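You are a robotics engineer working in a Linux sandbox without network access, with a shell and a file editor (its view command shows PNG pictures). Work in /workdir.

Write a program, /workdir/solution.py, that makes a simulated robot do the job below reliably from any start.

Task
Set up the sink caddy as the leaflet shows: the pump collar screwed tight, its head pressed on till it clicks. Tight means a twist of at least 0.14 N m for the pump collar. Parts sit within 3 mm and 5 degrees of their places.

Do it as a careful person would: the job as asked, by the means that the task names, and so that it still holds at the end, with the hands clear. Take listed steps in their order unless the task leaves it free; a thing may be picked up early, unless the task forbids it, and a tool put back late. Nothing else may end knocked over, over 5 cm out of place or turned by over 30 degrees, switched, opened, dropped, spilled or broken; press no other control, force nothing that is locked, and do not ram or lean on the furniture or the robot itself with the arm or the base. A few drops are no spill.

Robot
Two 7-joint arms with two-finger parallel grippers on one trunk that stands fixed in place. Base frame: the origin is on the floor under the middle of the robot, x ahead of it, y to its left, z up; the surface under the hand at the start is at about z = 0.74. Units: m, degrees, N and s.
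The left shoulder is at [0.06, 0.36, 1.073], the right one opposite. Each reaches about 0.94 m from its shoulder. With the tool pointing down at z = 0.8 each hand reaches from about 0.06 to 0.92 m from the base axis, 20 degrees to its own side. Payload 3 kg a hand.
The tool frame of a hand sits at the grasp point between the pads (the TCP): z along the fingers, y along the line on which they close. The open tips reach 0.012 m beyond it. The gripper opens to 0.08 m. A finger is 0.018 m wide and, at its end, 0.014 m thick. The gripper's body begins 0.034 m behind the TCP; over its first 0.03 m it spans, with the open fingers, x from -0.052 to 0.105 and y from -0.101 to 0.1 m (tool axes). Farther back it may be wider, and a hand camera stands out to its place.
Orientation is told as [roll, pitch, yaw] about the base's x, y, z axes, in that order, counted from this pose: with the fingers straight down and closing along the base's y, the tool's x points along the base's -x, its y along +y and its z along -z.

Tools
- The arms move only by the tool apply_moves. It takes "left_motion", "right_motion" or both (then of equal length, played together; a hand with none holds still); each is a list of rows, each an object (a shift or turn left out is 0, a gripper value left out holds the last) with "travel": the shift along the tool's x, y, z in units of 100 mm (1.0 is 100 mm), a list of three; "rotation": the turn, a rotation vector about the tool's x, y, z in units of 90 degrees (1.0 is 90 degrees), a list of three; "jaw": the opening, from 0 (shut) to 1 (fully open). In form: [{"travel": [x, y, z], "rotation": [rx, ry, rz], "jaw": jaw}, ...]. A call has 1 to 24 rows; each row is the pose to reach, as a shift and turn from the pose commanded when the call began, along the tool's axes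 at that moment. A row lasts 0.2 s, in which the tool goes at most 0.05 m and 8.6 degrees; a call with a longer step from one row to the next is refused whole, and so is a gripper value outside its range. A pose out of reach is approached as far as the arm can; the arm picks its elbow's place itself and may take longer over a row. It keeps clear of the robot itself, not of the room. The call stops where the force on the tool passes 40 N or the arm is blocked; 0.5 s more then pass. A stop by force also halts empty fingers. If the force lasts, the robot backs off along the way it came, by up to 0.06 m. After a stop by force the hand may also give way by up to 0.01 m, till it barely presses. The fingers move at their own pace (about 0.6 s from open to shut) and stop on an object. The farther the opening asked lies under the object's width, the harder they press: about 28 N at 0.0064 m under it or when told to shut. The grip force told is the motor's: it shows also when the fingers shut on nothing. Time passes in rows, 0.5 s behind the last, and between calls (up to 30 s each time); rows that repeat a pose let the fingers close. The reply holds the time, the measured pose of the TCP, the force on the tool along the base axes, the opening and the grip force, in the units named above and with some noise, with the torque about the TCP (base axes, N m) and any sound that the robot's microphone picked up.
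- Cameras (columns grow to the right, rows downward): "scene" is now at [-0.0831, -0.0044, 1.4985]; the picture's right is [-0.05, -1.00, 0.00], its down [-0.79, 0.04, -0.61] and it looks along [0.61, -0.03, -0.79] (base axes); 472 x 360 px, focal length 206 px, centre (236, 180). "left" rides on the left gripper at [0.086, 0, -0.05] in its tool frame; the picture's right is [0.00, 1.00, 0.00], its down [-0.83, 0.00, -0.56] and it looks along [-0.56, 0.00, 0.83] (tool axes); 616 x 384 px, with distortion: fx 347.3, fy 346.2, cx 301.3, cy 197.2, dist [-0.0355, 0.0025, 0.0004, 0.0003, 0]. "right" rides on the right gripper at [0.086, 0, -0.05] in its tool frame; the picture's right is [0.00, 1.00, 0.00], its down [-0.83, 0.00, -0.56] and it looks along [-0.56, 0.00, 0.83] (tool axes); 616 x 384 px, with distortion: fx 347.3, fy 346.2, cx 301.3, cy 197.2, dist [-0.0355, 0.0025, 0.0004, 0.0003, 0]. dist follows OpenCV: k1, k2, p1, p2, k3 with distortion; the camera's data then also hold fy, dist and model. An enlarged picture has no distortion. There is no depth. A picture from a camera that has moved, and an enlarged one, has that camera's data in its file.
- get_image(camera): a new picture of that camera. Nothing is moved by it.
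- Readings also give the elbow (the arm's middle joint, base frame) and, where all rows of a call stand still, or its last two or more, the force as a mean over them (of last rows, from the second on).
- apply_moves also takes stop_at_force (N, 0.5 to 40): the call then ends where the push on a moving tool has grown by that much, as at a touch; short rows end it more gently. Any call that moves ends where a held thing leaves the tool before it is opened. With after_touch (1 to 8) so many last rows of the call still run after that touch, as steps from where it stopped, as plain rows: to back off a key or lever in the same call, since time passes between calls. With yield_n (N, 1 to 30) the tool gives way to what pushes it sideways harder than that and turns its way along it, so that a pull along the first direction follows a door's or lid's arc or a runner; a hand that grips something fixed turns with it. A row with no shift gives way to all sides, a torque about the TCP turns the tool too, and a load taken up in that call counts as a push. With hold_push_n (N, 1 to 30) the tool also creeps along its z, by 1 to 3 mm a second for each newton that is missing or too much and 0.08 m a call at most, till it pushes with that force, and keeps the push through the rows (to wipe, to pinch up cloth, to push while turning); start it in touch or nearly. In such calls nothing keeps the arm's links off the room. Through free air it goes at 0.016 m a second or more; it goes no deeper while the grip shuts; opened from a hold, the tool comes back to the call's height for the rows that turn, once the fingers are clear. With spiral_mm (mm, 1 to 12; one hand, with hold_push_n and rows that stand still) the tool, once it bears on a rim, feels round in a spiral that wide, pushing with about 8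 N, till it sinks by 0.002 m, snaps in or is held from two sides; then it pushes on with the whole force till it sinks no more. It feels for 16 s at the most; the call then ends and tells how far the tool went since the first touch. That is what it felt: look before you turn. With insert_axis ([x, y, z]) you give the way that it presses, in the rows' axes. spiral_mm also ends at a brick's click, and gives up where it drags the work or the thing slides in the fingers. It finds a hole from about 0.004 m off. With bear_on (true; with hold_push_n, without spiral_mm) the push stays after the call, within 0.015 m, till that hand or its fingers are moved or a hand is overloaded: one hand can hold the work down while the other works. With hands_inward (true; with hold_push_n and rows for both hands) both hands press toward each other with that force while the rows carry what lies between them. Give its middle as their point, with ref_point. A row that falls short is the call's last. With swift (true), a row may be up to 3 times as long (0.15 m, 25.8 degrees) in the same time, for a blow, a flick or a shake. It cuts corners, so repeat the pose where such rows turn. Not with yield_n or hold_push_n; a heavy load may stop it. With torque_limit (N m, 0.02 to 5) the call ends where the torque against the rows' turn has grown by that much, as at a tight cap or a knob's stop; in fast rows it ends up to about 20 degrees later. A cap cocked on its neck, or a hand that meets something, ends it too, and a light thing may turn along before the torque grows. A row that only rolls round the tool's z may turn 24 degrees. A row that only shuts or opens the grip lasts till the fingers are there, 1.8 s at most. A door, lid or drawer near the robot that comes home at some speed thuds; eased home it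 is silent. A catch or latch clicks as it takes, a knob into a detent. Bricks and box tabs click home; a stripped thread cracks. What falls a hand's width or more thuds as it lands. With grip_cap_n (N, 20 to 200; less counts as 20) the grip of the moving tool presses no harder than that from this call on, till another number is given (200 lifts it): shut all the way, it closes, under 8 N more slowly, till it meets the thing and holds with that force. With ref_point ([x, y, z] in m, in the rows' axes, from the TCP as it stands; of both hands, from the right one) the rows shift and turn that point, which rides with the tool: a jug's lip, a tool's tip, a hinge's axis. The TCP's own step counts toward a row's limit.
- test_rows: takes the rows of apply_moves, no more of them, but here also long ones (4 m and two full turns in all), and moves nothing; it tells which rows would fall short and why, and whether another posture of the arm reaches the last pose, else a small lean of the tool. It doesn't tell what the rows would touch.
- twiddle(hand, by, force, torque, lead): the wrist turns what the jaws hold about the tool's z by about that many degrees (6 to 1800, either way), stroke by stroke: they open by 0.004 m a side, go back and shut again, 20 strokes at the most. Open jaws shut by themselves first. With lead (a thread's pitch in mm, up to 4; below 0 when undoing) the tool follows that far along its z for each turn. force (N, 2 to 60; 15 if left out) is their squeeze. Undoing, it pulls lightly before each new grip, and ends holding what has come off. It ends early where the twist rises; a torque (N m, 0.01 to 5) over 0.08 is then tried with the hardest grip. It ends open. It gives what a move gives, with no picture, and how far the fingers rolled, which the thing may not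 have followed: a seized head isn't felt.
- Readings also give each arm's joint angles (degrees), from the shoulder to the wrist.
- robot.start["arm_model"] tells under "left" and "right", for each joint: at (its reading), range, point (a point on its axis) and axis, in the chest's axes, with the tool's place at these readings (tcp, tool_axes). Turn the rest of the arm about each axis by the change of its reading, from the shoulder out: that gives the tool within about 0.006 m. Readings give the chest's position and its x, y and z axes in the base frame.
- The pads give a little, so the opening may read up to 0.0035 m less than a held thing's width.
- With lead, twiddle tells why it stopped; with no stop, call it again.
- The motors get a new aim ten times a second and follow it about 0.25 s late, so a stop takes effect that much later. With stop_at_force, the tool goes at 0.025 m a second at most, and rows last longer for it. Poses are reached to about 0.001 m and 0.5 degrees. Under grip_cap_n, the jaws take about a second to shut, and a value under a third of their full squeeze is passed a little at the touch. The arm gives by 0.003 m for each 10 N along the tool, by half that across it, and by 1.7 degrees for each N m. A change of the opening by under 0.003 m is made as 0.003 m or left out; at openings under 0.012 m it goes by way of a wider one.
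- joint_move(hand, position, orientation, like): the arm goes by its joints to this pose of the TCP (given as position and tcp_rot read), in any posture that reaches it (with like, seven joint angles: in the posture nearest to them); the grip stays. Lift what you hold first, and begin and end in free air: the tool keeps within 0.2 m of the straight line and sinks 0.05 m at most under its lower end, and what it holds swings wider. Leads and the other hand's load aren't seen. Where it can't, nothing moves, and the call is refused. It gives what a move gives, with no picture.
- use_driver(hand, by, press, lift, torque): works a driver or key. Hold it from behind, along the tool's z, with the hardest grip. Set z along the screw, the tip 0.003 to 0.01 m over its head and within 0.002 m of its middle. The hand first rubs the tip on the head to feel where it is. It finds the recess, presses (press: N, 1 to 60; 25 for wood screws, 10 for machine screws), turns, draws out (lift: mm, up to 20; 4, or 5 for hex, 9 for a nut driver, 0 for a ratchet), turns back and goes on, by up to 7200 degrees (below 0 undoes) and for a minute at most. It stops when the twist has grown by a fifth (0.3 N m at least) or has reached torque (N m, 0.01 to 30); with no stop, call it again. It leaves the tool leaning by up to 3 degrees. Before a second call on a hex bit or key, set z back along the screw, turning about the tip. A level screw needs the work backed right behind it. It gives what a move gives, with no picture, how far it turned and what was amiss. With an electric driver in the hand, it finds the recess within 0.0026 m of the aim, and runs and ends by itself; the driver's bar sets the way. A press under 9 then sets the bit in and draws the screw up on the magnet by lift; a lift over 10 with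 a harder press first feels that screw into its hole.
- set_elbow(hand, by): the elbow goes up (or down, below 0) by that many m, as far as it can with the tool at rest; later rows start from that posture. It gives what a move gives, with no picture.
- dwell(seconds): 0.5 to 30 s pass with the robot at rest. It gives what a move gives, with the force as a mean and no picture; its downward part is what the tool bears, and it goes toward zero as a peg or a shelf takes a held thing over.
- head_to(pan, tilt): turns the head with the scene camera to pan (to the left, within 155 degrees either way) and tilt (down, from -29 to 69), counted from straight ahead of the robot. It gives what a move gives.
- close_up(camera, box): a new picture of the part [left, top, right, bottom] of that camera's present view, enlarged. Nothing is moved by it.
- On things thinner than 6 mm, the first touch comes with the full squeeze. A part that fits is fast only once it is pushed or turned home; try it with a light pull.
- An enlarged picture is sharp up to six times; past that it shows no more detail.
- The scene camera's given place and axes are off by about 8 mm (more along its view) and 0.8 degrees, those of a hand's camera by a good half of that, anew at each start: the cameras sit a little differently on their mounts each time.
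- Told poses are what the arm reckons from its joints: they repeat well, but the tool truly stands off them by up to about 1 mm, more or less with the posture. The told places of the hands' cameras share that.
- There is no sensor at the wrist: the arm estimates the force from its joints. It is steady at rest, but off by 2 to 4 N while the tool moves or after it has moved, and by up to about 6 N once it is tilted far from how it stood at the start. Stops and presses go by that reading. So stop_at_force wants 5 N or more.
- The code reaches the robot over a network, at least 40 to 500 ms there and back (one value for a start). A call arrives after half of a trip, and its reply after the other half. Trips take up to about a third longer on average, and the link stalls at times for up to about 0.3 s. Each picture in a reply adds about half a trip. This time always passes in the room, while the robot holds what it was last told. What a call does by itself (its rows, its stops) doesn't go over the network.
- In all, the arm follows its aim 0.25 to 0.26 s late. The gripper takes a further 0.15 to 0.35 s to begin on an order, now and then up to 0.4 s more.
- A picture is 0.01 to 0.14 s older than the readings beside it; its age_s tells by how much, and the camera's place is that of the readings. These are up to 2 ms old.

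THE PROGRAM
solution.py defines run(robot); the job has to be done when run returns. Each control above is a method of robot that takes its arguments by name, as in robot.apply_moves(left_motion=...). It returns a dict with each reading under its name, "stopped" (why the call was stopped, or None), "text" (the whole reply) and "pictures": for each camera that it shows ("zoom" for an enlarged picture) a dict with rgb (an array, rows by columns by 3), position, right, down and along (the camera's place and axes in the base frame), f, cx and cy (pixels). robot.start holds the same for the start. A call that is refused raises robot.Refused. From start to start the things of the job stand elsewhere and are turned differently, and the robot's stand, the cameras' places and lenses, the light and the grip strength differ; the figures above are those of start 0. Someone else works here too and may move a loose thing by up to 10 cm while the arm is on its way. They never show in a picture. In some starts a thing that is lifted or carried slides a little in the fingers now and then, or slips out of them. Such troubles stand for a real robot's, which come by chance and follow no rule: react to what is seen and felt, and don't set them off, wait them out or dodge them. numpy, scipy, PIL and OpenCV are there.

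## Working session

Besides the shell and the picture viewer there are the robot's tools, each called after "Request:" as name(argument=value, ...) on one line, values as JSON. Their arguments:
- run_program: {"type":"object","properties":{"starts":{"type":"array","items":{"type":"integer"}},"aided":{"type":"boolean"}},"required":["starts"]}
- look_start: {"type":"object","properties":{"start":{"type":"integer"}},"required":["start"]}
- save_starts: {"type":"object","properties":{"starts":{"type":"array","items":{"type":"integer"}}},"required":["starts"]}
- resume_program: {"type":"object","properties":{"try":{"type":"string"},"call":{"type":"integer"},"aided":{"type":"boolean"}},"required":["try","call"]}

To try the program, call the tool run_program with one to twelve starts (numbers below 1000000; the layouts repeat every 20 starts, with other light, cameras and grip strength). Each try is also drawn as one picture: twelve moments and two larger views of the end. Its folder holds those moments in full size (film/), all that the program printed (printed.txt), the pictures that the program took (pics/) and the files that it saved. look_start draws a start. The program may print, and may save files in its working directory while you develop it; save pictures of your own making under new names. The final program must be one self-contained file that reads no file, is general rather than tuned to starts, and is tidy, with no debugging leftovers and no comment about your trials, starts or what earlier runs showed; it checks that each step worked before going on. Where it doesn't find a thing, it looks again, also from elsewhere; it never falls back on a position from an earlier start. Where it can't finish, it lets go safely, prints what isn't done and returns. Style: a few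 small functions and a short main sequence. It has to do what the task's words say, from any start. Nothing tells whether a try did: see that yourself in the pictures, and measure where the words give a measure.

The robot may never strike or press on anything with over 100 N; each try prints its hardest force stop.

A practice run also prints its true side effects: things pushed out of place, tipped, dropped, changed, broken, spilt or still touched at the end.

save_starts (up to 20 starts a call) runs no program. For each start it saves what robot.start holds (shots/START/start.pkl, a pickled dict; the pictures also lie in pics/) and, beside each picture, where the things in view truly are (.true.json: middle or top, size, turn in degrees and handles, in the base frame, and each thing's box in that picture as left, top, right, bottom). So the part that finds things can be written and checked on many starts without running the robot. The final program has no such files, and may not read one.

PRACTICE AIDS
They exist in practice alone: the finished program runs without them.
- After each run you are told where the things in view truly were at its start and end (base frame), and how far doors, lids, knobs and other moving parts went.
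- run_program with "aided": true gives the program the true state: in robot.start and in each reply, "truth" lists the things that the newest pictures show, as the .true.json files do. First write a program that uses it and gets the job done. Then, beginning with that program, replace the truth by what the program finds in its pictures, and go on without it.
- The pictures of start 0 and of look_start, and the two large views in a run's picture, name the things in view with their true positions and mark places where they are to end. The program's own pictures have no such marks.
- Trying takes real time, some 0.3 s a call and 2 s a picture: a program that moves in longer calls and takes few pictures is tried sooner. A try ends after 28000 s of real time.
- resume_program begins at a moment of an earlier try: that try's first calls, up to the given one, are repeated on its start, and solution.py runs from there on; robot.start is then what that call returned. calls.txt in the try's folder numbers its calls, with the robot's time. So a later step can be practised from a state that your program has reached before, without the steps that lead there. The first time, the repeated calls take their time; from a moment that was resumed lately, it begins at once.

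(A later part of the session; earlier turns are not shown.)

```bash
cd /workdir && cat src/c_vision.py src/e_finding.py
```

```text
# ------------------------------------------------------------------ pictures

LOGARITHMS = np.log(np.arange(256, dtype=np.float32) + 15)
OPPONENTS = np.array([(1, -1, 0), (0, 1, -1), (1 / 3, 1 / 3, 1 / 3)], np.float32)


class Slack:
    """A small unknown shift and turn of a pose, with the size to be expected of it."""

    def __init__(self, spread, base=np.eye(4)):
        self.spread, self.offset, self.base, self.T = np.array(spread, float), np.zeros(6), base, base

    def add(self, step):
        self.offset = self.offset + step
        self.T = pose(self.offset[:3], self.offset[3:]) @ self.base


FIXED = (1e-6,) * 6
LOOSE = (0.02, 0.02, 0.02, 20, 20, 20)
LEVEL = (0.02, 0.02, 0.0005, 0.1, 0.1, 20)
MOUNT = (0.01, 0.01, 0.01, 1, 1, 1)
DRIFT = (0.001, 0.001, 0.001, 0.08, 0.08, 0.08)


class Mount(Slack):
    """How a camera sits on its hand, and what the table looks like in it."""
    table_colour = np.zeros(3, np.float32)


class Picture:
    """A picture from a hand's camera, with the solids (shape, pose) of the robot that may hide something in it.

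    The hand stands off its told pose by a drift that differs with the arm's posture.
    """

    def __init__(self, data, tool, mount, drift, screens=()):
        self.data, self.tool, self.mount, self.drift, self.screens = data, tool, mount, drift, list(screens)
        self.focal = np.float32([data["f"], data.get("fy", data["f"])])
        self.centre = np.float32([data["cx"], data["cy"]]) - 0.5
        self.bend = np.float32(data.get("dist", (0, 0)))
        self.size = np.array(data["rgb"].shape[1::-1])
        self.cover(())

    @property
    def camera(self):
        return self.tool @ self.drift.T @ self.mount.T

    def from_hand(self):
        """The same picture with the tool's frame for a world."""
        return Picture(self.data, np.eye(4), self.mount, Slack(FIXED))

    def pixels(self, points):
        seen = carry(inv(self.camera).astype(np.float32), points.reshape(-1, 3).astype(np.float32))
        return self.project(*seen.T).reshape(points.shape[:-1] + (2,))

    def project(self, x, y, z):
        x, y = x / np.maximum(z, 1e-3), y / np.maximum(z, 1e-3)
        square = np.minimum(x * x + y * y, 4)
        bend = 1 + square * (self.bend[0] + self.bend[1] * square)
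        return np.stack([x * bend * self.focal[0] + self.centre[0], y * bend * self.focal[1] + self.centre[1]], -1)

    def shows(self, points, border=3):
        pixels = self.pixels(points)
        return ((pixels > border) & (pixels < self.size - 1 - border)).all(-1)

    def pixel_size(self, point):
        return max(carry(inv(self.camera), point)[0, 2], 0.03) / self.focal[0]

    def blurred(self, sigma):
        return cv2.GaussianBlur(cv2.LUT(self.data["rgb"], LOGARITHMS), (0, 0), max(sigma, 0.7))

    def colours(self, sigma):
        """The picture's colours as in COLOURS."""
        return cv2.transform(self.blurred(sigma), OPPONENTS) - self.mount.table_colour

    def edges(self, sigma):
        """The doubled directions of the edges, spread by sigma."""
        dx, dy = [cv2.Sobel(self.colours(0.7) * np.float32([2.5, 2, 1]), -1, k, 1 - k, scale=1 / 8) for k in (1, 0)]
        xx, yy, xy = [(a * b).sum(2) for a, b in ((dx, dx), (dy, dy), (dx, dy))]
        edges = np.dstack([yy - xx, -2 * xy]) * (self.mask / (xx + yy + 0.05 ** 2))[..., None]
        return cv2.GaussianBlur(edges, (0, 0), sigma) * self.mask[..., None] * np.float32(min(np.hypot(1, sigma / 2), 2.3))

    def cover(self, solids):
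        """Leave these solids and the robot out of the features from now on."""
        self.mask, self.layers = np.pad(np.ones(self.size[::-1] - 4, np.uint8), 2), {}
        for shape, T in self.screens + list(solids):
            for hull in shape.hulls():
                points = carry(T, hull)
                pixels = self.pixels(points[carry(inv(self.camera), points)[:, 2] > 0.01])
                if len(pixels) > 3:
                    cv2.fillConvexPoly(self.mask, cv2.convexHull(pixels.round().astype(np.int32)), 0)

    def features(self, kind, step, pixels):
        """The "edges" or "colours" at these pixels, blurred by step pixels, with the mask as a last channel."""
        if (kind, step) not in self.layers:
            layer = np.dstack([self.edges(step) if kind == "edges" else self.colours(step / 2), self.mask])
            self.layers[kind, step] = np.ascontiguousarray(layer[::step, ::step])
        return sample(self.layers[kind, step], pixels / np.float32(step))

    def hidden(self, points, others=()):
        return ~self.shows(points) | hidden(points, self.camera[:3, 3], self.screens + list(others))


def hidden(points, eye, solids):
    out = np.zeros(len(points), bool)
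    for shape, T in solids:
        if shape.in_line(carry(inv(T), points), carry(inv(T), eye)[0]):
            out |= shape.blocks(carry(inv(T), points), carry(inv(T), eye)[0], -0.0008)
    return out


def sample(layer, pixels):
    values = in_batches(30000, lambda rows: cv2.remap(layer, rows, None, cv2.INTER_LINEAR, borderMode=cv2.BORDER_REPLICATE),
                        pixels.reshape(-1, pixels.shape[-2], 2))
    return values.reshape(pixels.shape[:-1] + (-1,))


# ------------------------------------------------------------------ fitting a model's outline to the edges in pictures

def match_edges(picture, shape, T, reach, others):
    """For the outline's points: their places, the directions across, the offsets to the best edge and its strength."""
    eye = picture.camera[:3, 3]
    points, tangents = shape.outline(carry(inv(T), eye)[0])
    points, tangents = carry(T, points), tangents @ T[:3, :3].T
    seen = ~picture.hidden(points, others)
    if seen.sum() < 8:
        return np.zeros((0, 3)), np.zeros((0, 3)), np.zeros(0), np.zeros(0)
    points, tangents = points[seen], tangents[seen]
    pixel = picture.pixel_size(points.mean(0))
    step, across = max(reach / 8, 0.6 * pixel, 0.00012), unit(np.cross(tangents, points - eye))
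    offsets = np.arange(-int(reach / step) - 3, int(reach / step) + 4) * step
    strips = points[:, None, None] + offsets[:, None] * across[:, None, None] \
        + np.array([-2.5, 0, 2.5])[:, None, None] * step * tangents[:, None, None]
    strips = sample(picture.blurred(0.7 * step / pixel), picture.pixels(strips))
    slopes = strips[:, :, 2:] - strips[:, :, :-2]
    slopes = np.concatenate([slopes, 2 * (slopes - slopes.mean(-1, keepdims=True))], -1)
    sharp = np.maximum(norm(slopes.mean(1), axis=-1) - 0.7 * norm(slopes.std(1), axis=-1), 0)
    left, middle, right, offsets = sharp[:, :-2], sharp[:, 1:-1], sharp[:, 2:], offsets[2:-2]
    strength = middle ** 2 / (middle ** 2 + 0.09 ** 2) * ((middle >= left) & (middle >= right))
    best = np.arange(len(points)), (strength * np.exp(-0.7 * (offsets / offsets[-1]) ** 2)).argmax(1)
    fraction = 0.5 * (right - left)[best] / np.maximum((2 * middle - left - right)[best], 1e-6)
    return points, across, offsets[best[1]] + np.clip(fraction, -0.5, 0.5) * step, strength[best]


class Guess:
    """A model at a pose, the pictures that show it, and how far it may shift along and turn about the given axes."""

    def __init__(self, shape, T, pictures, give=FIXED, axes=np.eye(4)):
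        self.shape, self.T, self.pictures, self.slack, self.axes, self.score = shape, T, pictures, Slack(give), axes, 0.0

    @property
    def pivot(self):
        return frame(carry(self.T, self.shape.middle)[0], self.axes[:3, 2], self.axes[:3, 1])

    def equations(self, slacks, reach, others):
        """For each point of the outline: how the slacks move it, how far off its edge lies and how strong that is."""
        out = [np.zeros((0, 6 * len(slacks) + 2))]
        for picture in self.pictures:
            points, across, offsets, strengths = match_edges(picture, self.shape, self.T, reach, others)
            own, of_camera = levers(self.pivot, points, across), levers(picture.tool, points, -across)
            out.append(np.column_stack([own if slack is self.slack else of_camera * (slack in (picture.mount, picture.drift))
                                        for slack in slacks] + [offsets, strengths]))
        return np.vstack(out)


def adjust(guesses, others=(), reach=0.005, free=None):
    """Move the guesses till their outlines lie on the edges; each one's score tells how much of its outline does.

    The slacks in free (if not given, the drifts of the pictures) are fitted too.
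    """
    free = [picture.drift for guess in guesses for picture in guess.pictures] if free is None else free
    slacks, finest = [guess.slack for guess in guesses] + list(dict.fromkeys(free)), 0.0007
    spread = np.concatenate([slack.spread for slack in slacks])
    for reach in np.r_[reach, np.geomspace(reach, finest, 2 + int(2 * np.log2(reach / finest)))]:
        parts = [guess.equations(slacks, reach, list(others) + [(g.shape, g.T) for g in guesses if g is not guess]) for guess in guesses]
        rows, (offsets, strengths) = np.vstack(parts)[:, :-2], np.vstack(parts)[:, -2:].T
        step, pull = np.zeros(len(spread)), np.concatenate([slack.offset for slack in slacks]) / spread ** 2
        for scale in reach * np.array([0.7, 0.5, 0.35, 0.3]):
            weighted = rows.T * strengths / (1 + ((offsets - rows @ step) / scale) ** 2) ** 2 / (25 * scale ** 2)
            step = np.linalg.solve(weighted @ rows + np.diag(spread ** -2), weighted @ offsets - pull)
        for slack, shift in zip(slacks, step.reshape(-1, 6)):
            slack.add(shift)
        for guess, shift, part in zip(guesses, step.reshape(-1, 6), parts):
            guess.T = guess.pivot @ pose(shift[:3], shift[3:]) @ inv(guess.pivot) @ guess.T
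            guess.score = (part[:, -1] * np.exp(-((part[:, -2] - part[:, :-2] @ step) / 0.0008) ** 2)).sum() / (len(part) + 10)
    return guesses


def fit(shape, T, pictures, others=(), reach=0.005, give=LOOSE, free=None):
    """The pose and the score of a single guess, once it is adjusted."""
    guess, = adjust([Guess(shape, T, pictures, give)], others, reach, free)
    return guess.T, guess.score


def levers(axes, points, directions):
    """How far points move along the directions for each shift along and turn about the axes."""
    directions = directions @ axes[:3, :3]
    return np.c_[directions, np.radians(np.cross(carry(inv(axes), points), directions))]


# ------------------------------------------------------------------ searching for a model in pictures

def likeness(shape, poses, pictures, blur, count=96):
    """How well the model's outline and colours agree with the pictures, for each of the poses."""
    total, seen = np.zeros(len(poses)), np.zeros(len(poses))
    middles = (poses @ np.r_[shape.middle, 1])[:, :3]
    for picture in pictures:
        pixel = picture.pixel_size(np.median(middles, 0))
        shown = np.flatnonzero(picture.shows(middles, -shape.radius / pixel / 2))
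        if not len(shown):
            continue
        T = (inv(picture.camera) @ poses[shown]).astype(np.float32)[:, :3]
        views = (np.einsum("nij,ni->nj", T[..., :3], T @ np.float32([*shape.middle, 1])) @ VIEWS.T).argmin(1)
        sampled = shape.templates(views)[views, :count].transpose(0, 2, 1)
        (x, y, z), (tx, ty, tz), skin = [(T[..., :3] @ sampled[:, k:k + 3] + T[..., 3:] * (k != 3)).transpose(1, 0, 2) for k in (0, 3, 6)]
        step = 2 ** round(np.log2(max(blur / pixel, 1)))
        edges = picture.features("edges", step, picture.project(x, y, z))
        colours = picture.features("colours", step, picture.project(*skin[..., ::2]))
        u, v = tx * z - x * tz, ty * z - y * tz
        along = (edges[..., 0] * (u * u - v * v) + edges[..., 1] * 2 * u * v) / (u * u + v * v + 1e-9)
        misfit = (((colours[..., :3].transpose(0, 2, 1) - sampled[:, 9:12, ::2]) / sampled[:, 12:, ::2]) ** 2).sum(1)
        total[shown] += along.mean(1) + 0.6 * (colours[..., 3] * (1 / (1 + (misfit / 4) ** 2) - 0.5)).mean(1)
        seen[shown] += edges[..., 2].mean(1)
    return total / (seen + 0.5)


def search(shape, seeds, pictures, settle, doubt, blur, tilt):
    """The best few distinct poses that grow from the seeds; settle sets poses down on what lies under them."""
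    first = in_batches(5000, lambda some: likeness(shape, some, pictures, blur, 16), seeds)
    poses = seeds[np.argsort(-first)[:len(seeds) // 8]]
    poses = poses[np.argsort(doubt(poses) - likeness(shape, poses, pictures, blur, 48))[:600]]
    poses = poses[distinct(shape, poses, 60)]
    for size in blur * np.geomspace(1, 0.25, 7):
        shifts = RANDOM.normal(size=(len(poses), 24, 6)) * RANDOM.uniform(0.2, 1.5, (len(poses), 24, 1)) * size
        shifts[:, 0] = 0
        middles = carry(poses, shape.middle[None])
        turns = np.degrees(shifts[..., 3:] / shape.radius) * (1.5 * tilt, 1.5 * tilt, 1.5)
        tries = settle((pose(middles + shifts[..., :3], turns) @ pose(-middles) @ poses[:, None]).reshape(-1, 4, 4))
        scores = (likeness(shape, tries, pictures, size, 64) - doubt(tries)).reshape(len(poses), -1)
        order = np.argsort(-scores.max(1))[:max(6, int(0.65 * len(poses)))]
        poses = tries.reshape(len(poses), -1, 4, 4)[order, scores.argmax(1)[order]]
    return poses[distinct(shape, poses, 4)]


def distinct(shape, poses, count):
    """Numbers of the first poses that differ from all before them."""
    marks, left, out = carry(poses, shape.middle + np.r_[np.eye(3), -np.eye(3)] * (shape.high - shape.low) / 2), np.arange(len(poses)), []
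    while len(left) and len(out) < count:
        out.append(left[0])
        left = left[norm(marks[left] - marks[left[0]], axis=-1).max(1) > 0.3 * shape.radius]
    return out


# ------------------------------------------------------------------ finding things

def grid_points(xs, ys, zs):
    return np.stack(np.meshgrid(np.arange(*xs), np.arange(*ys), zs, indexing="ij"), -1).astype(np.float32)


def colour_share(colour, points, pictures):
    """For each point, in how large a share of the pictures that show it it has this colour."""
    mean, tolerance = np.float32(COLOURS[colour]).reshape(2, 3)
    total, seen = 0, 0
    for picture in pictures:
        colours = picture.features("colours", 2, picture.pixels(points))
        misfit = (((colours[..., :3] - mean) / tolerance) ** 2).sum(-1)
        total, seen = total + colours[..., 3] / (1 + (misfit / 4) ** 2), seen + colours[..., 3]
    return total / (seen + 0.5)


def note_table_colour(picture):
    """Learn from a picture from above what the table looks like in this camera."""
    points = grid_points((0.42, 0.8, 0.01), (-0.6, 0.5, 0.01), [TABLE_Z]).reshape(-1, 3)
    colours = sample(picture.colours(1), picture.pixels(points[~picture.hidden(points)])[None])[0] + picture.mount.table_colour
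    colours = colours[np.abs(colours[:, :2] - (0.19, 0.36)).max(1) < 0.12]
    picture.mount.table_colour = np.median(colours[colours[:, 2] > np.median(colours[:, 2]) - 0.1], 0) - np.float32(0.04 * Z)


def table_edge(pictures, outward, span, along, by_colour):
    """Where, within the span, the table ends in this direction at a straight edge."""
    offsets, slopes, steps = np.arange(*span, 0.002), np.linspace(-0.09, 0.09, 19), np.arange(*along, 0.01)
    way, places = X + Y - np.abs(outward), offsets[:, None, None] + slopes[:, None] * (steps - steps.mean())
    points, total = places[..., None] * np.abs(outward) + steps[:, None] * way + TABLE_Z * Z, 0
    for picture in pictures:
        pixels = picture.pixels(points)
        edges, (u, v) = picture.features("edges", 2, pixels), np.moveaxis(unit(picture.pixels(points + 0.001 * way) - pixels), -1, 0)
        total = total + edges[..., 0] * (u * u - v * v) + edges[..., 1] * 2 * u * v
    if by_colour:
        inside, outside = [colour_share("table", points + step * outward, pictures) for step in (-0.02, 0.02)]
        total = total * (inside - outside + 0.1)
    return places[np.unravel_index(total.sum(-1).argmax(), places.shape[:2])]


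def settler(world, name):
    """A function that sets poses of this thing down on the table, the board or the caddy."""
    points = SHAPES[name].surface(SHAPES[name].radius / 5)
    slabs = [(inv(world.poses[slab]).astype(np.float32), SHAPES[slab].pieces[0]["half"])
             for slab in ("board", "caddy") if slab in world.poses and name not in FURNITURE]

    def settle(poses):
        placed = carry(poses.astype(np.float32), points)
        heights = placed[..., 2] - TABLE_Z
        for into, half in slabs:
            x, y = np.moveaxis(np.abs(placed @ into[:2, :3].T + into[:2, 3]), -1, 0)
            heights = heights - 2 * half[2] * ((x < half[0]) & (y < half[1]))
        poses[:, 2, 3] -= heights.min(1)
        return poses
    return settle


def seeds_for(world, name, pictures, near, count=30000):
    """Resting poses of the thing, strewn where the pictures have its colour."""
    shape, (colour, rests) = SHAPES[name], SOUGHT[name]
    step = max(0.005, shape.radius / 15)
    spots = grid_points((world.front, 1.1, step), (-0.8, world.wall, step), TABLE_Z + np.array([0.018, 0.03, 0.045, 0.065, 0.09]))
    spots = spots[norm(spots[..., 0, :2] - near[:2], axis=-1) < near[2]]
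    weights = colour_share(colour, spots, pictures) * (world.distance(spots, UNSEEN + (name,), 0.004) > 0.003)
    weights = (weights.max(1) + 0.02).astype(float) ** 5
    spots = spots[RANDOM.choice(len(spots), count, p=weights / weights.sum()), 0] + RANDOM.uniform(-0.5, 0.5, (count, 3)) * step
    skin = shape.skin()
    marks = RANDOM.choice(skin[np.isclose(skin[:, 3:9], COLOURS[colour]).all(1), :3], count)
    return pose(spots, np.outer(RANDOM.uniform(0, 360, count), Z)) @ pose(turn=rests)[RANDOM.integers(len(rests), size=count)] @ pose(-marks)


def find(world, name, pictures, near=(0.6, 0, 1)):
    """The likeliest pose of the thing within near = (x, y, radius), and how well it agrees with the pictures."""
    shape, settle, large = SHAPES[name], settler(world, name), name in FURNITURE
    core = shape.skin()[:30, :3]
    for picture in pictures:
        picture.cover(world.solids(name))

    def doubt(poses):
        points = carry(poses, core)
        overlap = np.maximum(-world.distance(points, UNSEEN + (name,), 0.001) - 0.002, 0) + np.maximum(world.front - points[..., 0], 0)
        return 200 * overlap.mean(1) + lean(poses) / 1500 * (name in ("cup", "grid", "head"))

    found = search(shape, in_batches(1000, settle, seeds_for(world, name, pictures, near)), pictures, settle, doubt,
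                   blur=max(0.004, shape.radius / 15), tilt=not large)
    scores = likeness(shape, found, pictures, 0.003 if large else 0.001) - doubt(found)
    return found[scores.argmax()], scores.max()
```

```bash
cd /workdir && cat src/d_arms.py src/f_planning.py
```

```text
# ------------------------------------------------------------------ the arms

DOWN = turned(Y, 180)
Load = namedtuple("Load", "name T width")     # what a hand holds, its pose in the tool's frame, its width there


def hand_points(widths, step=0.008):
    """Points all over the hand, for each of these openings."""
    finger, fine, coarse = FINGER.surface(step * 0.6), PALM.surface(step), PALM.surface(step * 1.4)
    palm = np.r_[fine[fine[:, 2] > -0.07], coarse[coarse[:, 2] <= -0.07]]
    spread = np.r_[0 * palm, 0 * finger + Y / 2, 0 * finger - Y / 2]
    return np.float32(np.r_[palm, finger, finger * (1, -1, 1)] + np.multiply.outer(widths, spread))


def hand_room(distance, tools, widths):
    """The least of the distances of the hand's points, for each tool pose and opening."""
    return in_batches(100, lambda some, theirs: distance(carry(np.float32(some), hand_points(theirs))).min(1), tools, widths)


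class Arm:
    """Kinematics, bulk and plain moves of one arm."""

    def __init__(self, link, side):
        model, chest = link.now["arm_model"][side], np.array(link.now["chest position"])
        self.link, self.side, self.zero = link, side, np.array(model["at"])
        self.low, self.high = np.array(model["range"]).T + [[6], [-6]]
        self.high[5] = 130
        self.pivots, self.axes = np.array(model["point"]) + chest, unit(np.array(model["axis"]))
        self.tool = frame(model["tcp"] + chest, model["tool_axes"][2], model["tool_axes"][1])
        self.balls, self.trail = self.bulk(), []
        camera = link.now["pictures"][side]
        self.mount = Mount(MOUNT, inv(self.pose) @ frame(camera["position"], camera["along"], camera["down"]))
        self.aim = self.pose    # the commanded pose, from which rows count
        self.load = None

    def bulk(self):
        """Balls that cover the links: the link's number, the middle and the radius."""
        (shoulder, _, upper, elbow, wrist, _, flange), axes = self.pivots, self.axes
        back = axes[4] * np.sign(axes[4] @ (elbow - wrist))
        balls = [(2, shoulder + s * (upper - shoulder), 0.072) for s in (0.35, 0.6, 0.85)]
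        balls += [(2, elbow + s * axes[3], 0.066) for s in (-0.05, 0, 0.05)]
        balls += [(4, wrist + s * back, 0.064) for s in (0.36, 0.3, 0.24, 0.18, 0.12)]
        balls += [(4, wrist + s * back + side * axes[5], 0.056) for s in (0, 0.07) for side in (-0.07, 0, 0.07)]
        balls += [(5, flange - s * self.tool[:3, 2], 0.057) for s in (0.06, 0.1, 0.14)]
        return [np.array(column) for column in zip(*balls)]

    joints = property(lambda self: np.array(self.link.now[self.side + "_joint angles"]))
    width = property(lambda self: self.link.now[self.side + "_gripper_width"])
    force = property(lambda self: np.array(self.link.now[self.side + "_force"]))

    @property
    def pose(self):
        T = pose(self.link.now[self.side + "_position"])
        T[:3, :3] = Rotation.from_euler("xyz", self.link.now[self.side + "_tcp_rot"], degrees=True).as_matrix()
        return T @ DOWN

    def links(self, joints):
        steps = pose(self.pivots, (np.atleast_2d(joints) - self.zero)[..., None] * self.axes) @ pose(-self.pivots)
        for k in range(1, 7):
            steps[:, k] = steps[:, k - 1] @ steps[:, k]
        return steps

    def tool_at(self, joints):
        return self.links(joints)[:, 6] @ self.tool

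    def balls_at(self, joints):
        link, middles, radii = self.balls
        return carry(self.links(joints)[:, link], middles[:, None])[:, :, 0], radii

    def solve(self, goals, joints, rounds=30):
        """Postures near the given ones that bring the tool to the goals, and whether they do."""
        joints = np.array(np.broadcast_to(joints, goals.shape[:-2] + (7,)), float).reshape(-1, 7)
        for _ in range(rounds):
            links = self.links(joints)
            tool = links[:, 6] @ self.tool
            axes = (links[..., :3, :3] @ self.axes[..., None])[..., 0]
            levers = tool[:, None, :3, 3] - carry(links, self.pivots[:, None])[:, :, 0]
            J = np.concatenate([np.cross(axes, levers), 0.3 * axes], 2)
            error = np.c_[goals[..., :3, 3] - tool[:, :3, 3], 0.3 * np.radians(turn_of(goals @ inv(tool)))]
            if np.abs(error).max() < 1e-4:
                break
            step = np.degrees(J @ np.linalg.solve(J.swapaxes(1, 2) @ J + 2e-4 * np.eye(6), error[..., None]))[..., 0]
            joints = np.clip(joints + step / np.maximum(1, np.abs(step).max(1, keepdims=True) / 25), self.low, self.high)
        return joints, norm(error, axis=1) < 1e-3

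    def move(self, goal, speed=0.15, **options):
        """Go straight to the goal; tells why the arm was stopped, or None."""
        distance, angle = gap(self.aim, goal)
        count = int(max(distance / speed / 0.2, angle / 7)) + 1
        steps = between(np.eye(4), inv(self.aim) @ goal, np.arange(1, count + 1) / count)[:24]
        self.aim = self.aim @ steps[-1]
        stopped = self.rows([dict(travel=list(10 * T[:3, 3]), rotation=list(turn_of(T) / 90)) for T in steps], **options)
        return stopped if stopped or count <= 24 else self.move(goal, speed, **options)

    def rows(self, rows, **options):
        return self.call("apply_moves", **{self.side + "_motion": rows}, **options)

    def call(self, name, **arguments):
        """Make a call that moves this arm; tells why it was stopped, or None."""
        stopped = self.link.call(name, **arguments)["stopped"]
        if stopped or sum(gap(self.aim, self.pose) / np.array((0.002, 2))) > 1:
            self.aim = self.pose
        if self.load and self.width < 0.001:
            name, self.load = self.load.name, None
            raise Trouble(f"the {name} slipped out of the fingers")
        return stopped

    def grip(self, width):
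        self.rows([dict(jaw=float(np.clip(width / 0.08, 0, 1)))])

    def swing(self, joints, goal=None):
        """Go by the joints to this posture, in stretches short enough for the robot; tells whether it accepted them."""
        start = self.joints
        tools = self.tool_at(np.linspace(start, joints, 9))
        chord = np.linspace(tools[0, :3, 3], tools[-1, :3, 3], 9)
        if norm(tools[:, :3, 3] - chord, axis=1).max() > 0.08 or tools[:, 2, 3].min() < chord[:, 2].min() - 0.03:
            return self.swing((start + joints) / 2) and self.swing(joints, goal)
        goal = tools[-1] if goal is None else goal
        angles = Rotation.from_matrix((goal @ DOWN)[:3, :3]).as_euler("xyz", degrees=True)
        before, self.aim = self.aim, goal
        try:
            stopped = self.call("joint_move", hand=self.side, position=list(goal[:3, 3]), orientation=list(angles), like=list(joints))
        except Refusal:
            self.aim = before
            return False
        self.trail.append(start)
        if stopped:
            raise Trouble(f"the {self.side} arm was {stopped}")
        return True


class Refusal(Trouble):
    """The robot would not do what it was asked."""


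class Link:
    """The robot with its newest readings."""

    def __init__(self, robot):
        self.robot, self.now = robot, dict(robot.start)

    def call(self, name, **arguments):
        try:
            reply = getattr(self.robot, name)(**arguments)
        except self.robot.Refused as why:
            raise Refusal(f"{name} was refused: {why}")
        self.now.update(reply)
        return reply


# ------------------------------------------------------------------ the room and paths through it

class World:
    """What stands where."""
    FAR = 0.06

    def __init__(self, robot):
        self.link = Link(robot)
        self.arms = [Arm(self.link, side) for side in ("left", "right")]
        self.poses, self.done = {"mast": np.eye(4)}, []
        self.wall, self.front = 0.54, 0.25      # y of the side wall, x of the table's near edge

    def solids(self, *but):
        return [(SHAPES[name], T) for name, T in self.poses.items() if name in SOUGHT and name not in but]

    def other(self, arm):
        return self.arms[arm is self.arms[0]]

    def distance(self, points, skip=(), far=FAR, floor=True):
        """How far points are from the table, the side wall and the things that stand about; at most far."""
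        flat = points.reshape(-1, 3)
        x, y, z = np.ascontiguousarray(flat.T, np.float32)
        out = np.minimum(np.minimum(z - np.float32(TABLE_Z * floor), np.float32(self.wall) - y), np.float32(far))
        for name, T in self.poses.items():
            if name not in skip:
                shape = SHAPES[name]
                middle, half = carry(T, shape.middle)[0], np.abs(T[:3, :3]) @ (shape.high - shape.low) / 2 + far
                low, high = np.float32([middle - half, middle + half])
                near = np.flatnonzero((z < high[2]) & (x > low[0]) & (x < high[0]) & (y > low[1]) & (y < high[1]))
                if len(near):
                    out[near] = np.minimum(out[near], shape.distance(carry(inv(T), flat[near])))
        return out.reshape(points.shape[:-1])

    def room_for_arm(self, arm, joints):
        """Clearance of the arm's links from the room, and of the links and the hand from the other arm."""
        middles, radii = arm.balls_at(joints)
        room = (self.distance(middles, far=0.12) - radii).min(1)
        (mine, my_radii), (theirs, their_radii) = with_hand(arm, joints), with_hand(self.other(arm), self.other(arm).joints)
        apart = norm(mine[:, :, None] - theirs[0], axis=-1) - my_radii[:, None] - their_radii
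        return np.minimum(room, apart.min((1, 2)))

    def room_for(self, arm, joints):
        """Clearance of the whole arm with what it holds."""
        points = hand_points(arm.width, 0.016)
        if arm.load:
            points = np.r_[points, carry(arm.load.T, SHAPES[arm.load.name].surface(0.008))]
        return np.minimum(self.room_for_arm(arm, joints), self.distance(carry(arm.tool_at(joints), points)).min(1))

    def free_way(self, arm, a, b, margin=0.02):
        """Whether the arm can swing from a to b; close to its ends the way may be as tight as they are."""
        count = int(np.abs(b - a).max() / 2.5) + 3
        room = self.room_for(arm, np.linspace(a, b, count))
        from_a = np.linspace(0, np.abs(b - a).max(), count) * 0.0004
        return (room >= np.minimum(margin, np.minimum(room[0] + from_a, room[-1] + from_a[::-1]) - 0.002)).all()

    def waypoints(self, arm, goal):
        """The arm's posture, the goal, and free postures on, over and around the straight way between them."""
        ends = np.array([arm.joints, goal])
        line = np.linspace(*ends, 5)
        tools = arm.tool_at(line)
        tools[:, :3, 3] = np.linspace(tools[0, :3, 3], tools[-1, :3, 3], 5)
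        shifts = [(x, 0, z) for x in (0, -0.1) for z in (0, 0.04, 0.08, 0.13, 0.2)]
        over = arm.solve(every(pose(shifts), tools), np.tile(line, (len(shifts), 1)))[0]
        around = np.tile(line, (12, 1)) + RANDOM.normal(size=(60, 7)) * np.linspace(5, 35, 60)[:, None]
        nodes = np.clip(np.vstack([over, around, *arm.trail[-8:]]), arm.low, arm.high)
        return np.r_[ends, nodes[self.room_for(arm, nodes) > 0.025]]

    def route(self, arm, goal, direct=True):
        """Postures by which the arm can swing to the goal posture, low down if it carries something; or None."""
        nodes = self.waypoints(arm, goal)
        halfway = arm.tool_at((nodes[:, None] + nodes).reshape(-1, 7) / 2)[:, :3, 3].reshape(len(nodes), -1, 3)
        places = halfway.diagonal().T
        lengths = 2 * norm(halfway - places, axis=-1) + norm(nodes[:, None] - nodes, axis=-1) / 600
        lengths *= 1 + bool(arm.load) * (np.maximum(halfway[..., 2] - TABLE_Z, 0) / 0.15) ** 2
        lengths = np.maximum(lengths, lengths.T) + 0.15
        lengths[0, 1] *= direct
        tested = set()
        while len(tested) < 400:
            before, path = dijkstra(lengths, indices=0, return_predecessors=True)[1], [1]
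            while path[0] > 0:
                path.insert(0, before[path[0]])
            if path[0] < 0:
                break
            step = next((step for step in zip(path, path[1:]) if step not in tested), None)
            if step is None:
                return nodes[path[1:]]
            tested.add(step)
            lengths[step] *= self.free_way(arm, *nodes[list(step)])
        return None

    def postures(self, arm, goals):
        """For each goal the best posture that reaches it clear of the room, and its cost (inf if there is none)."""
        goals = goals.reshape(-1, 4, 4)
        inward = 1 if arm.side == "left" else 0
        seeds = np.array([arm.joints] + [(a, 10, b, 110, c, 60, d) for a, b, c in ((0, 0, 0), (30, -20, 50), (-20, 30, -50))
                                         for d in (-130, 30)])
        goals = np.repeat(goals, len(seeds), 0)
        joints, reached = arm.solve(goals, np.tile(seeds, (len(goals) // len(seeds), 1)))
        room = np.full(len(goals), -1.0)
        if reached.any():
            room[reached] = in_batches(1000, lambda some: self.room_for_arm(arm, some), joints[reached])
        slack = np.minimum(joints - arm.low, arm.high - joints)
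        cost = (np.maximum(0, 20 - slack) ** 2).sum(1) / 400 + np.maximum(0, 45 - joints[:, 3]) / 20 \
            + np.maximum(0, 0.045 - room) * 40 + np.abs(joints[:, [0, 2, 4]]).sum(1) / 300 + norm(joints - arm.joints, axis=1) / 600
        cost = np.where(room > 0.012, cost, np.inf).reshape(-1, len(seeds))
        return joints.reshape(-1, len(seeds), 7)[np.arange(len(cost)), cost.argmin(1)], cost.min(1)

    def go(self, arm, goals, costs=0.0, margin=0.03):
        """Swing to the cheapest of the goals to which there is a way, and tell which that is."""
        goals = goals.reshape(-1, 4, 4)
        joints, cost = self.postures(arm, goals)
        cost = np.where(self.room_for(arm, joints) > margin, cost + costs, np.inf)
        for k in np.argsort(cost)[:min(12, np.isfinite(cost).sum())]:
            if self.follow(arm, joints[k], goals[k]):
                return k
        raise Trouble(f"no way for the {arm.side} arm")

    def follow(self, arm, joints, goal):
        """Swing to the posture, which puts the tool at the goal; tells whether a way was found."""
        if np.abs(joints - arm.joints).max() < 15 and sum(gap(arm.pose, goal) / np.array((0.003, 1))) < 1:
            return True
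        for attempt in range(4):
            route = self.route(arm, joints, direct=not attempt)
            if route is None:
                break
            if all(arm.swing(q) for q in route[:-1]) and arm.swing(joints, goal):
                return True
        return False


def with_hand(arm, joints):
    """The arm's balls and a few more that cover its hand."""
    middles, radii = arm.balls_at(joints)
    hand = carry(arm.tool_at(joints), np.array([(0, -0.06, -0.075), (0, 0.06, -0.075), (0, 0, -0.01), (0.08, 0, -0.065)]))
    return np.concatenate([middles, hand], 1), np.r_[radii, 0.068, 0.068, 0.06, 0.035]



# ------------------------------------------------------------------ where the parts go and how they can be held

ROUND, SQUARE, OBLONG, PLAIN = [turned(Z, np.arange(0, 360, step)) for step in (15, 90, 180, 360)]

# In the leaflet's order: what each part sits on, its place there, how deep it goes in (mm) and its symmetries.
Part = namedtuple("Part", "host place depth turns")
PARTS = {"bottle": Part("caddy", (-80, -11, 14), 20, SQUARE),
         "collar": Part("bottle", (0, 0, 93), 77, ROUND),
         "head": Part("collar", (0, 0, 33), 8, PLAIN),
         "grid": Part("caddy", (0, -11, 14), 20, OBLONG),
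         "scourer": Part("caddy", (0, -11, 19), 37, np.array([np.eye(4), pose((0, 0, 0.09), (180, 0, 0))])),
         "cup": Part("caddy", (80, -11, 14), 20, ROUND),
         "brush": Part("caddy", (80, -11, 19), 33, ROUND),
         "rail": Part("caddy", (0, 50, 14), 20, OBLONG)}

# The ways to hold each part: middle (mm), closing direction, width (mm) and reluctance.
HOLDS = {
    "bottle": [((0, 0, 70), Y, 50, 0), ((0, 0, 55), Y, 50, 0.2)] + [((0, 0, 99), way, 24, 2) for way in circle(24)[:6]],
    "collar": [((0, 0, 9), Y, 33, 0), ((0, 13.5, 8.75), Z, 17.5, 4), ((0, 0, 29), Y, 13.6, 3)] + [((0, 0, z), Y, 6.2, 3) for z in (-30, -45, -60)],
    "head": [(z * Z + 7 * abs(way[1]) * aside, way, 25, 2 * abs(way[1]) + (z - 14) / 4)
             for way, aside, _ in ROUND[np.arange(-4, 5), :3, :3].swapaxes(1, 2) for z in (14, 18)]
    + [((0, -28, 17), X, 7.6, 4), ((0, -15, 16), Y, 54.7, 3)],
    "grid": [((0, 42.5, 34), Y, 3, 0), ((0, 42.5, 34), X, 38, 0.5), ((0, 0, 3), X, 38, 1)],
    "scourer": [((0, 0, 72), Y, 68, 0), ((0, 0, 72), X, 30, 0), ((0, 18, 72), X, 30, 0.3), ((0, -18, 72), X, 30, 0.3)],
    "cup": [((0, 0, 34), Y, 54, 0), ((0, 25.4, 34), Y, 3, 1), ((0, 0, 20), Y, 54, 0.5)],
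    "brush": [((0, 0, 62), Y, 30, 0), ((0, 0, 35), Y, 42, 0.5)],
    "rail": [((x, 0, 136), Y, 8, abs(x) / 30) for x in (0, -25, 25)],
}
SPARE = 0.013       # how much wider than a part the fingers open
HOVER = 0.07        # how far back from a grasp the hand stops to look
TIGHT, AMPLE = 0.0025, 0.012        # the least room that the hand needs, and all that it needs


def place_of(world, name):
    """Where the part is to end."""
    part = PARTS[name]
    return frame(carry(world.poses[part.host], np.array(part.place) / 1000)[0], Z, world.poses["caddy"][:3, 1])


Grasps = namedtuple("Grasps", "tools widths costs")     # tool poses on a part, and the width and reluctance of each


def valid(name, grasps):
    """Those of the grasps at which only the pads meet the part."""
    distance = SHAPES[name].distance
    for back, spare, need in ((0, 0.004, 0.001), (0, SPARE, 0.0018), (0.015, SPARE, 0.0018), (0.03, SPARE, 0.0018)):
        keep = hand_room(distance, grasps.tools @ pose(-back * Z), grasps.widths + spare) > need
        grasps = Grasps(*[column[keep] for column in grasps])
    return grasps


def joined(*sets):
    return Grasps(*map(np.concatenate, zip(*sets)))


def grasps_of(name):
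    memo, backs = SHAPES[name].memo, (0, 0.004, 0.008) if name in ("head", "collar") else (0,)
    if "grasps" not in memo:
        found = [(tool, width / 1000, reluctance + 60 * back) for middle, closing, width, reluctance in HOLDS[name] for back in backs
                 for tool in every(frame(np.array(middle) / 1000, -Y if closing is Z else -Z, closing),
                                   turned(Y, np.arange(0, 360, 15)), OBLONG, pose(-back * Z))]
        memo["grasps"] = valid(name, Grasps(*map(np.array, zip(*found))))
    return memo["grasps"]


def way_out(world, name, T):
    """The shift, upward if possible, by which the part comes free of what is around it."""
    ways = unit(np.r_[[Z], Z + 0.4 * circle(8), Z + circle(8)])
    points = carry(T, SHAPES[name].surface(0.004)) + ways[:, None, None] * np.linspace(0.015, 0.075, 7)[:, None, None]
    room = world.distance(points, (name,), 0.006).min((1, 2))
    return 0.075 * (Z if name == "rail" else ways[(room + 0.02 * ways[:, 2]).argmax()])


def tools_on(name, T, grasps):
    """The tool poses of the grasps, for each of the part's symmetries."""
    if PARTS[name].turns is ROUND and lean(T) > 3:
        T = frame(T[:3, 3], T[:3, 2], np.cross(Z, T[:3, 2]))
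    return every(T, PARTS[name].turns, grasps.tools).reshape(-1, len(grasps.tools), 4, 4)


def clearance(world, tools, widths, shift, skip, least=TIGHT):
    """The room that the open hand has on its way to the tool poses and away from them by the shift."""
    room, widths = np.where(lean(tools) > 85, AMPLE, -1), np.broadcast_to(widths, tools.shape[:-2])
    for back, share in ((0, 0), (0.012, 0), (0.03, 0), (0.05, 0), (HOVER, 0), (0, 0.25), (0, 0.5), (0, 0.75), (0, 1)):
        left = room >= least
        here = hand_room(lambda points: world.distance(points, skip, AMPLE),
                         pose(share * shift + 0.001 * Z) @ tools[left] @ pose(-back * Z), widths[left] + SPARE)
        room[left] = np.minimum(room[left], here if back or share else np.where(here < TIGHT, here, AMPLE))
    return room


def odd_grasps(world, name):
    """Grasps a little off those that come nearest to fitting into a tight spot."""
    T, grasps = world.poses[name], grasps_of(name)
    tools = tools_on(name, T, grasps)
    room = clearance(world, tools, grasps.widths, way_out(world, name, T), (name,), -0.012)
    turn, k = np.unravel_index(np.repeat(np.argsort(-room, axis=None)[:40], 60), room.shape)
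    shifts = RANDOM.uniform(-1, 1, (len(k), 6)) * (0.005, 0, 0.003, 8, 8, 8)
    odd = valid(name, Grasps(grasps.tools[k] @ pose(shifts[:, :3], shifts[:, 3:]), grasps.widths[k], grasps.costs[k] + 3))
    room = clearance(world, tools_on(name, T, odd)[np.unique(turn)], odd.widths, way_out(world, name, T), (name,)).max(0)
    return Grasps(*[column[np.argsort(-room)[:60]] for column in odd])


class Holds:
    """For each arm and grasp of a part at T: the cost, the tool's pose and the posture, coming or going by the shift."""

    def __init__(self, world, name, T, shift, grasps, skip=()):
        self.T, self.shift, tools = T, shift, tools_on(name, T, grasps)
        room = clearance(world, tools, grasps.widths, shift, skip + (name,))
        cost = grasps.costs / 2 + ((180 - lean(tools)) / 60) ** 2 + ((AMPLE - room) / 0.007) ** 2
        free = room >= TIGHT
        costs, joints = np.full((2,) + cost.shape, np.inf), np.zeros((2,) + cost.shape + (7,))
        for side, arm in enumerate(world.arms if free.any() else ()):
            joints[side][free], effort = world.postures(arm, tools[free])
            for ends in (tools[free] @ pose(-HOVER * Z), pose(shift) @ tools[free]):
                there, reached = arm.solve(ends, joints[side][free])
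                reached &= (np.abs(there - joints[side][free]).max(1) < 45) & (world.room_for_arm(arm, there) > 0.012)
                effort[~reached] = np.inf
            costs[side][free] = cost[free] + effort
        turn, (side, grasp) = costs.argmin(1), np.indices((2, len(grasps.tools)))
        self.costs, self.tools, self.joints = costs.min(1), tools[turn, grasp], joints[side, turn, grasp]


Hold = namedtuple("Hold", "T shift tool joints")
Job = namedtuple("Job", "name arm width take put final")     # one transfer; final if it ends at the part's place


def free_spots(world, name, avoid):
    """Roomy places on the table, best first and well apart."""
    spots = grid_points((world.front + 0.07, 0.75, 0.02), (-0.55, world.wall - 0.14, 0.02), [TABLE_Z + 0.01]).reshape(-1, 3)
    low = world.distance(spots, (name,), 0.1, floor=False)
    high = np.min([world.distance(spots + z * Z, (name, "board", "caddy"), 0.16, floor=False) for z in (0.03, 0.1)], 0)
    worth = high + np.minimum(low, 0.08) + 0.1 * (1 - norm(spots[:, :2] - (0.45, -0.1), axis=1))
    worth[low < SHAPES[name].radius + 0.01] = 0
    for place in avoid:
        worth[norm(spots[:, :2] - place[:2], axis=1) < 0.2] = 0
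    while worth.max() > 0:
        spot = spots[worth.argmax()]
        worth[norm(spots - spot, axis=1) < 0.15] = 0
        yield spot


def resting_poses(world, name, T, avoid):
    """Poses in which the part, which is now at T, could be set down for a while."""
    rests = [rest for rest in dict.fromkeys(SOUGHT[name][1]) if rest not in UPENDED]
    for spot in list(free_spots(world, name, avoid))[:3]:
        for rest in rests if lean(T) > 45 else rests[:1]:
            yaws = PLAIN if PARTS[name].turns is ROUND and rest in STANDING else SQUARE
            yield from settler(world, name)(every(pose(spot), yaws, pose(turn=rest), pose(-SHAPES[name].middle)))


def first_holds(world, name):
    """The grasps to choose from, and their holds of the part as it is now: in a hand, or at rest."""
    grasps = grasps_of(name)
    for side, arm in enumerate(world.arms):
        if arm.load:
            grasps = joined(grasps, Grasps([inv(arm.load.T)], [arm.load.width], [0]))
            holds = Holds(world, name, arm.pose @ arm.load.T, 0 * Z, grasps)
            holds.costs[:], holds.costs[side, -1] = np.inf, 0
            return grasps, holds
    T = world.poses[name]
    holds = Holds(world, name, T, way_out(world, name, T), grasps)
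    if holds.costs.min() > 5:
        grasps = joined(grasps, odd_grasps(world, name))
        holds = Holds(world, name, T, holds.shift, grasps)
    return grasps, holds


def cheapest_chain(holds, final, direct):
    """The cost of the cheapest chain of transfers from the first holds to the second, or to any, and its first stop."""
    costs = np.array([[(a.costs + b.costs).min() for b in holds] for a in holds])
    costs = np.where((np.arange(len(holds)) == 1) & final, costs, 1.5 + costs / 2)
    costs[0, 1] += 0 if direct else 100
    totals, before = dijkstra(costs, indices=0, return_predecessors=True)
    end = stop = 1 if final else 1 + totals[1:].argmin()
    while before[stop] > 0:
        stop = before[stop]
    return totals[end], stop


def plan(world, name, direct=True, away_from=()):
    """The next transfer that brings the part nearer to its place or, if places are given, away from them."""
    grasps, first = first_holds(world, name)
    if np.isinf(first.costs.min()):
        if away_from:
            raise Trouble(f"no way to take the {name}")
        return plan(world, blocker_of(world, name), away_from=[first.T[:3, 3]])
    holds, final, cost = [first], not away_from, np.inf
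    places = [(place_of(world, name), PARTS[name].depth / 1000)] * final
    for T, depth in places + [(T, 0) for T in resting_poses(world, name, first.T, away_from)]:
        holds.append(Holds(world, name, T, (depth + 0.015) * Z, grasps))
        cost, stop = cheapest_chain(holds, final, direct)
        if cost < 4.5 + first.costs.min() * (not depth):
            break
    if np.isinf(cost):
        raise Trouble(f"no way to bring the {name} to its place")
    k = np.unravel_index((first.costs + holds[stop].costs).argmin(), first.costs.shape)
    take, put = [Hold(h.T, h.shift, h.tools[k], h.joints[k]) for h in (first, holds[stop])]
    return Job(name, world.arms[k[0]], grasps.widths[k[1]], take, put, final and stop == 1)


def blocker_of(world, name):
    """The loose part that is most in the way of taking this one."""
    T, loose = world.poses[name], [other for other in PARTS if other not in world.done + [name, "rail"]]
    loose.sort(key=lambda other: gap(T, world.poses[other])[0])
    for count in range(1, len(loose) + 1):
        if np.isfinite(Holds(world, name, T, 0.075 * Z, grasps_of(name), tuple(loose[:count])).costs.min()):
            return loose[count - 1]
    raise Trouble(f"no way to take the {name}")
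```

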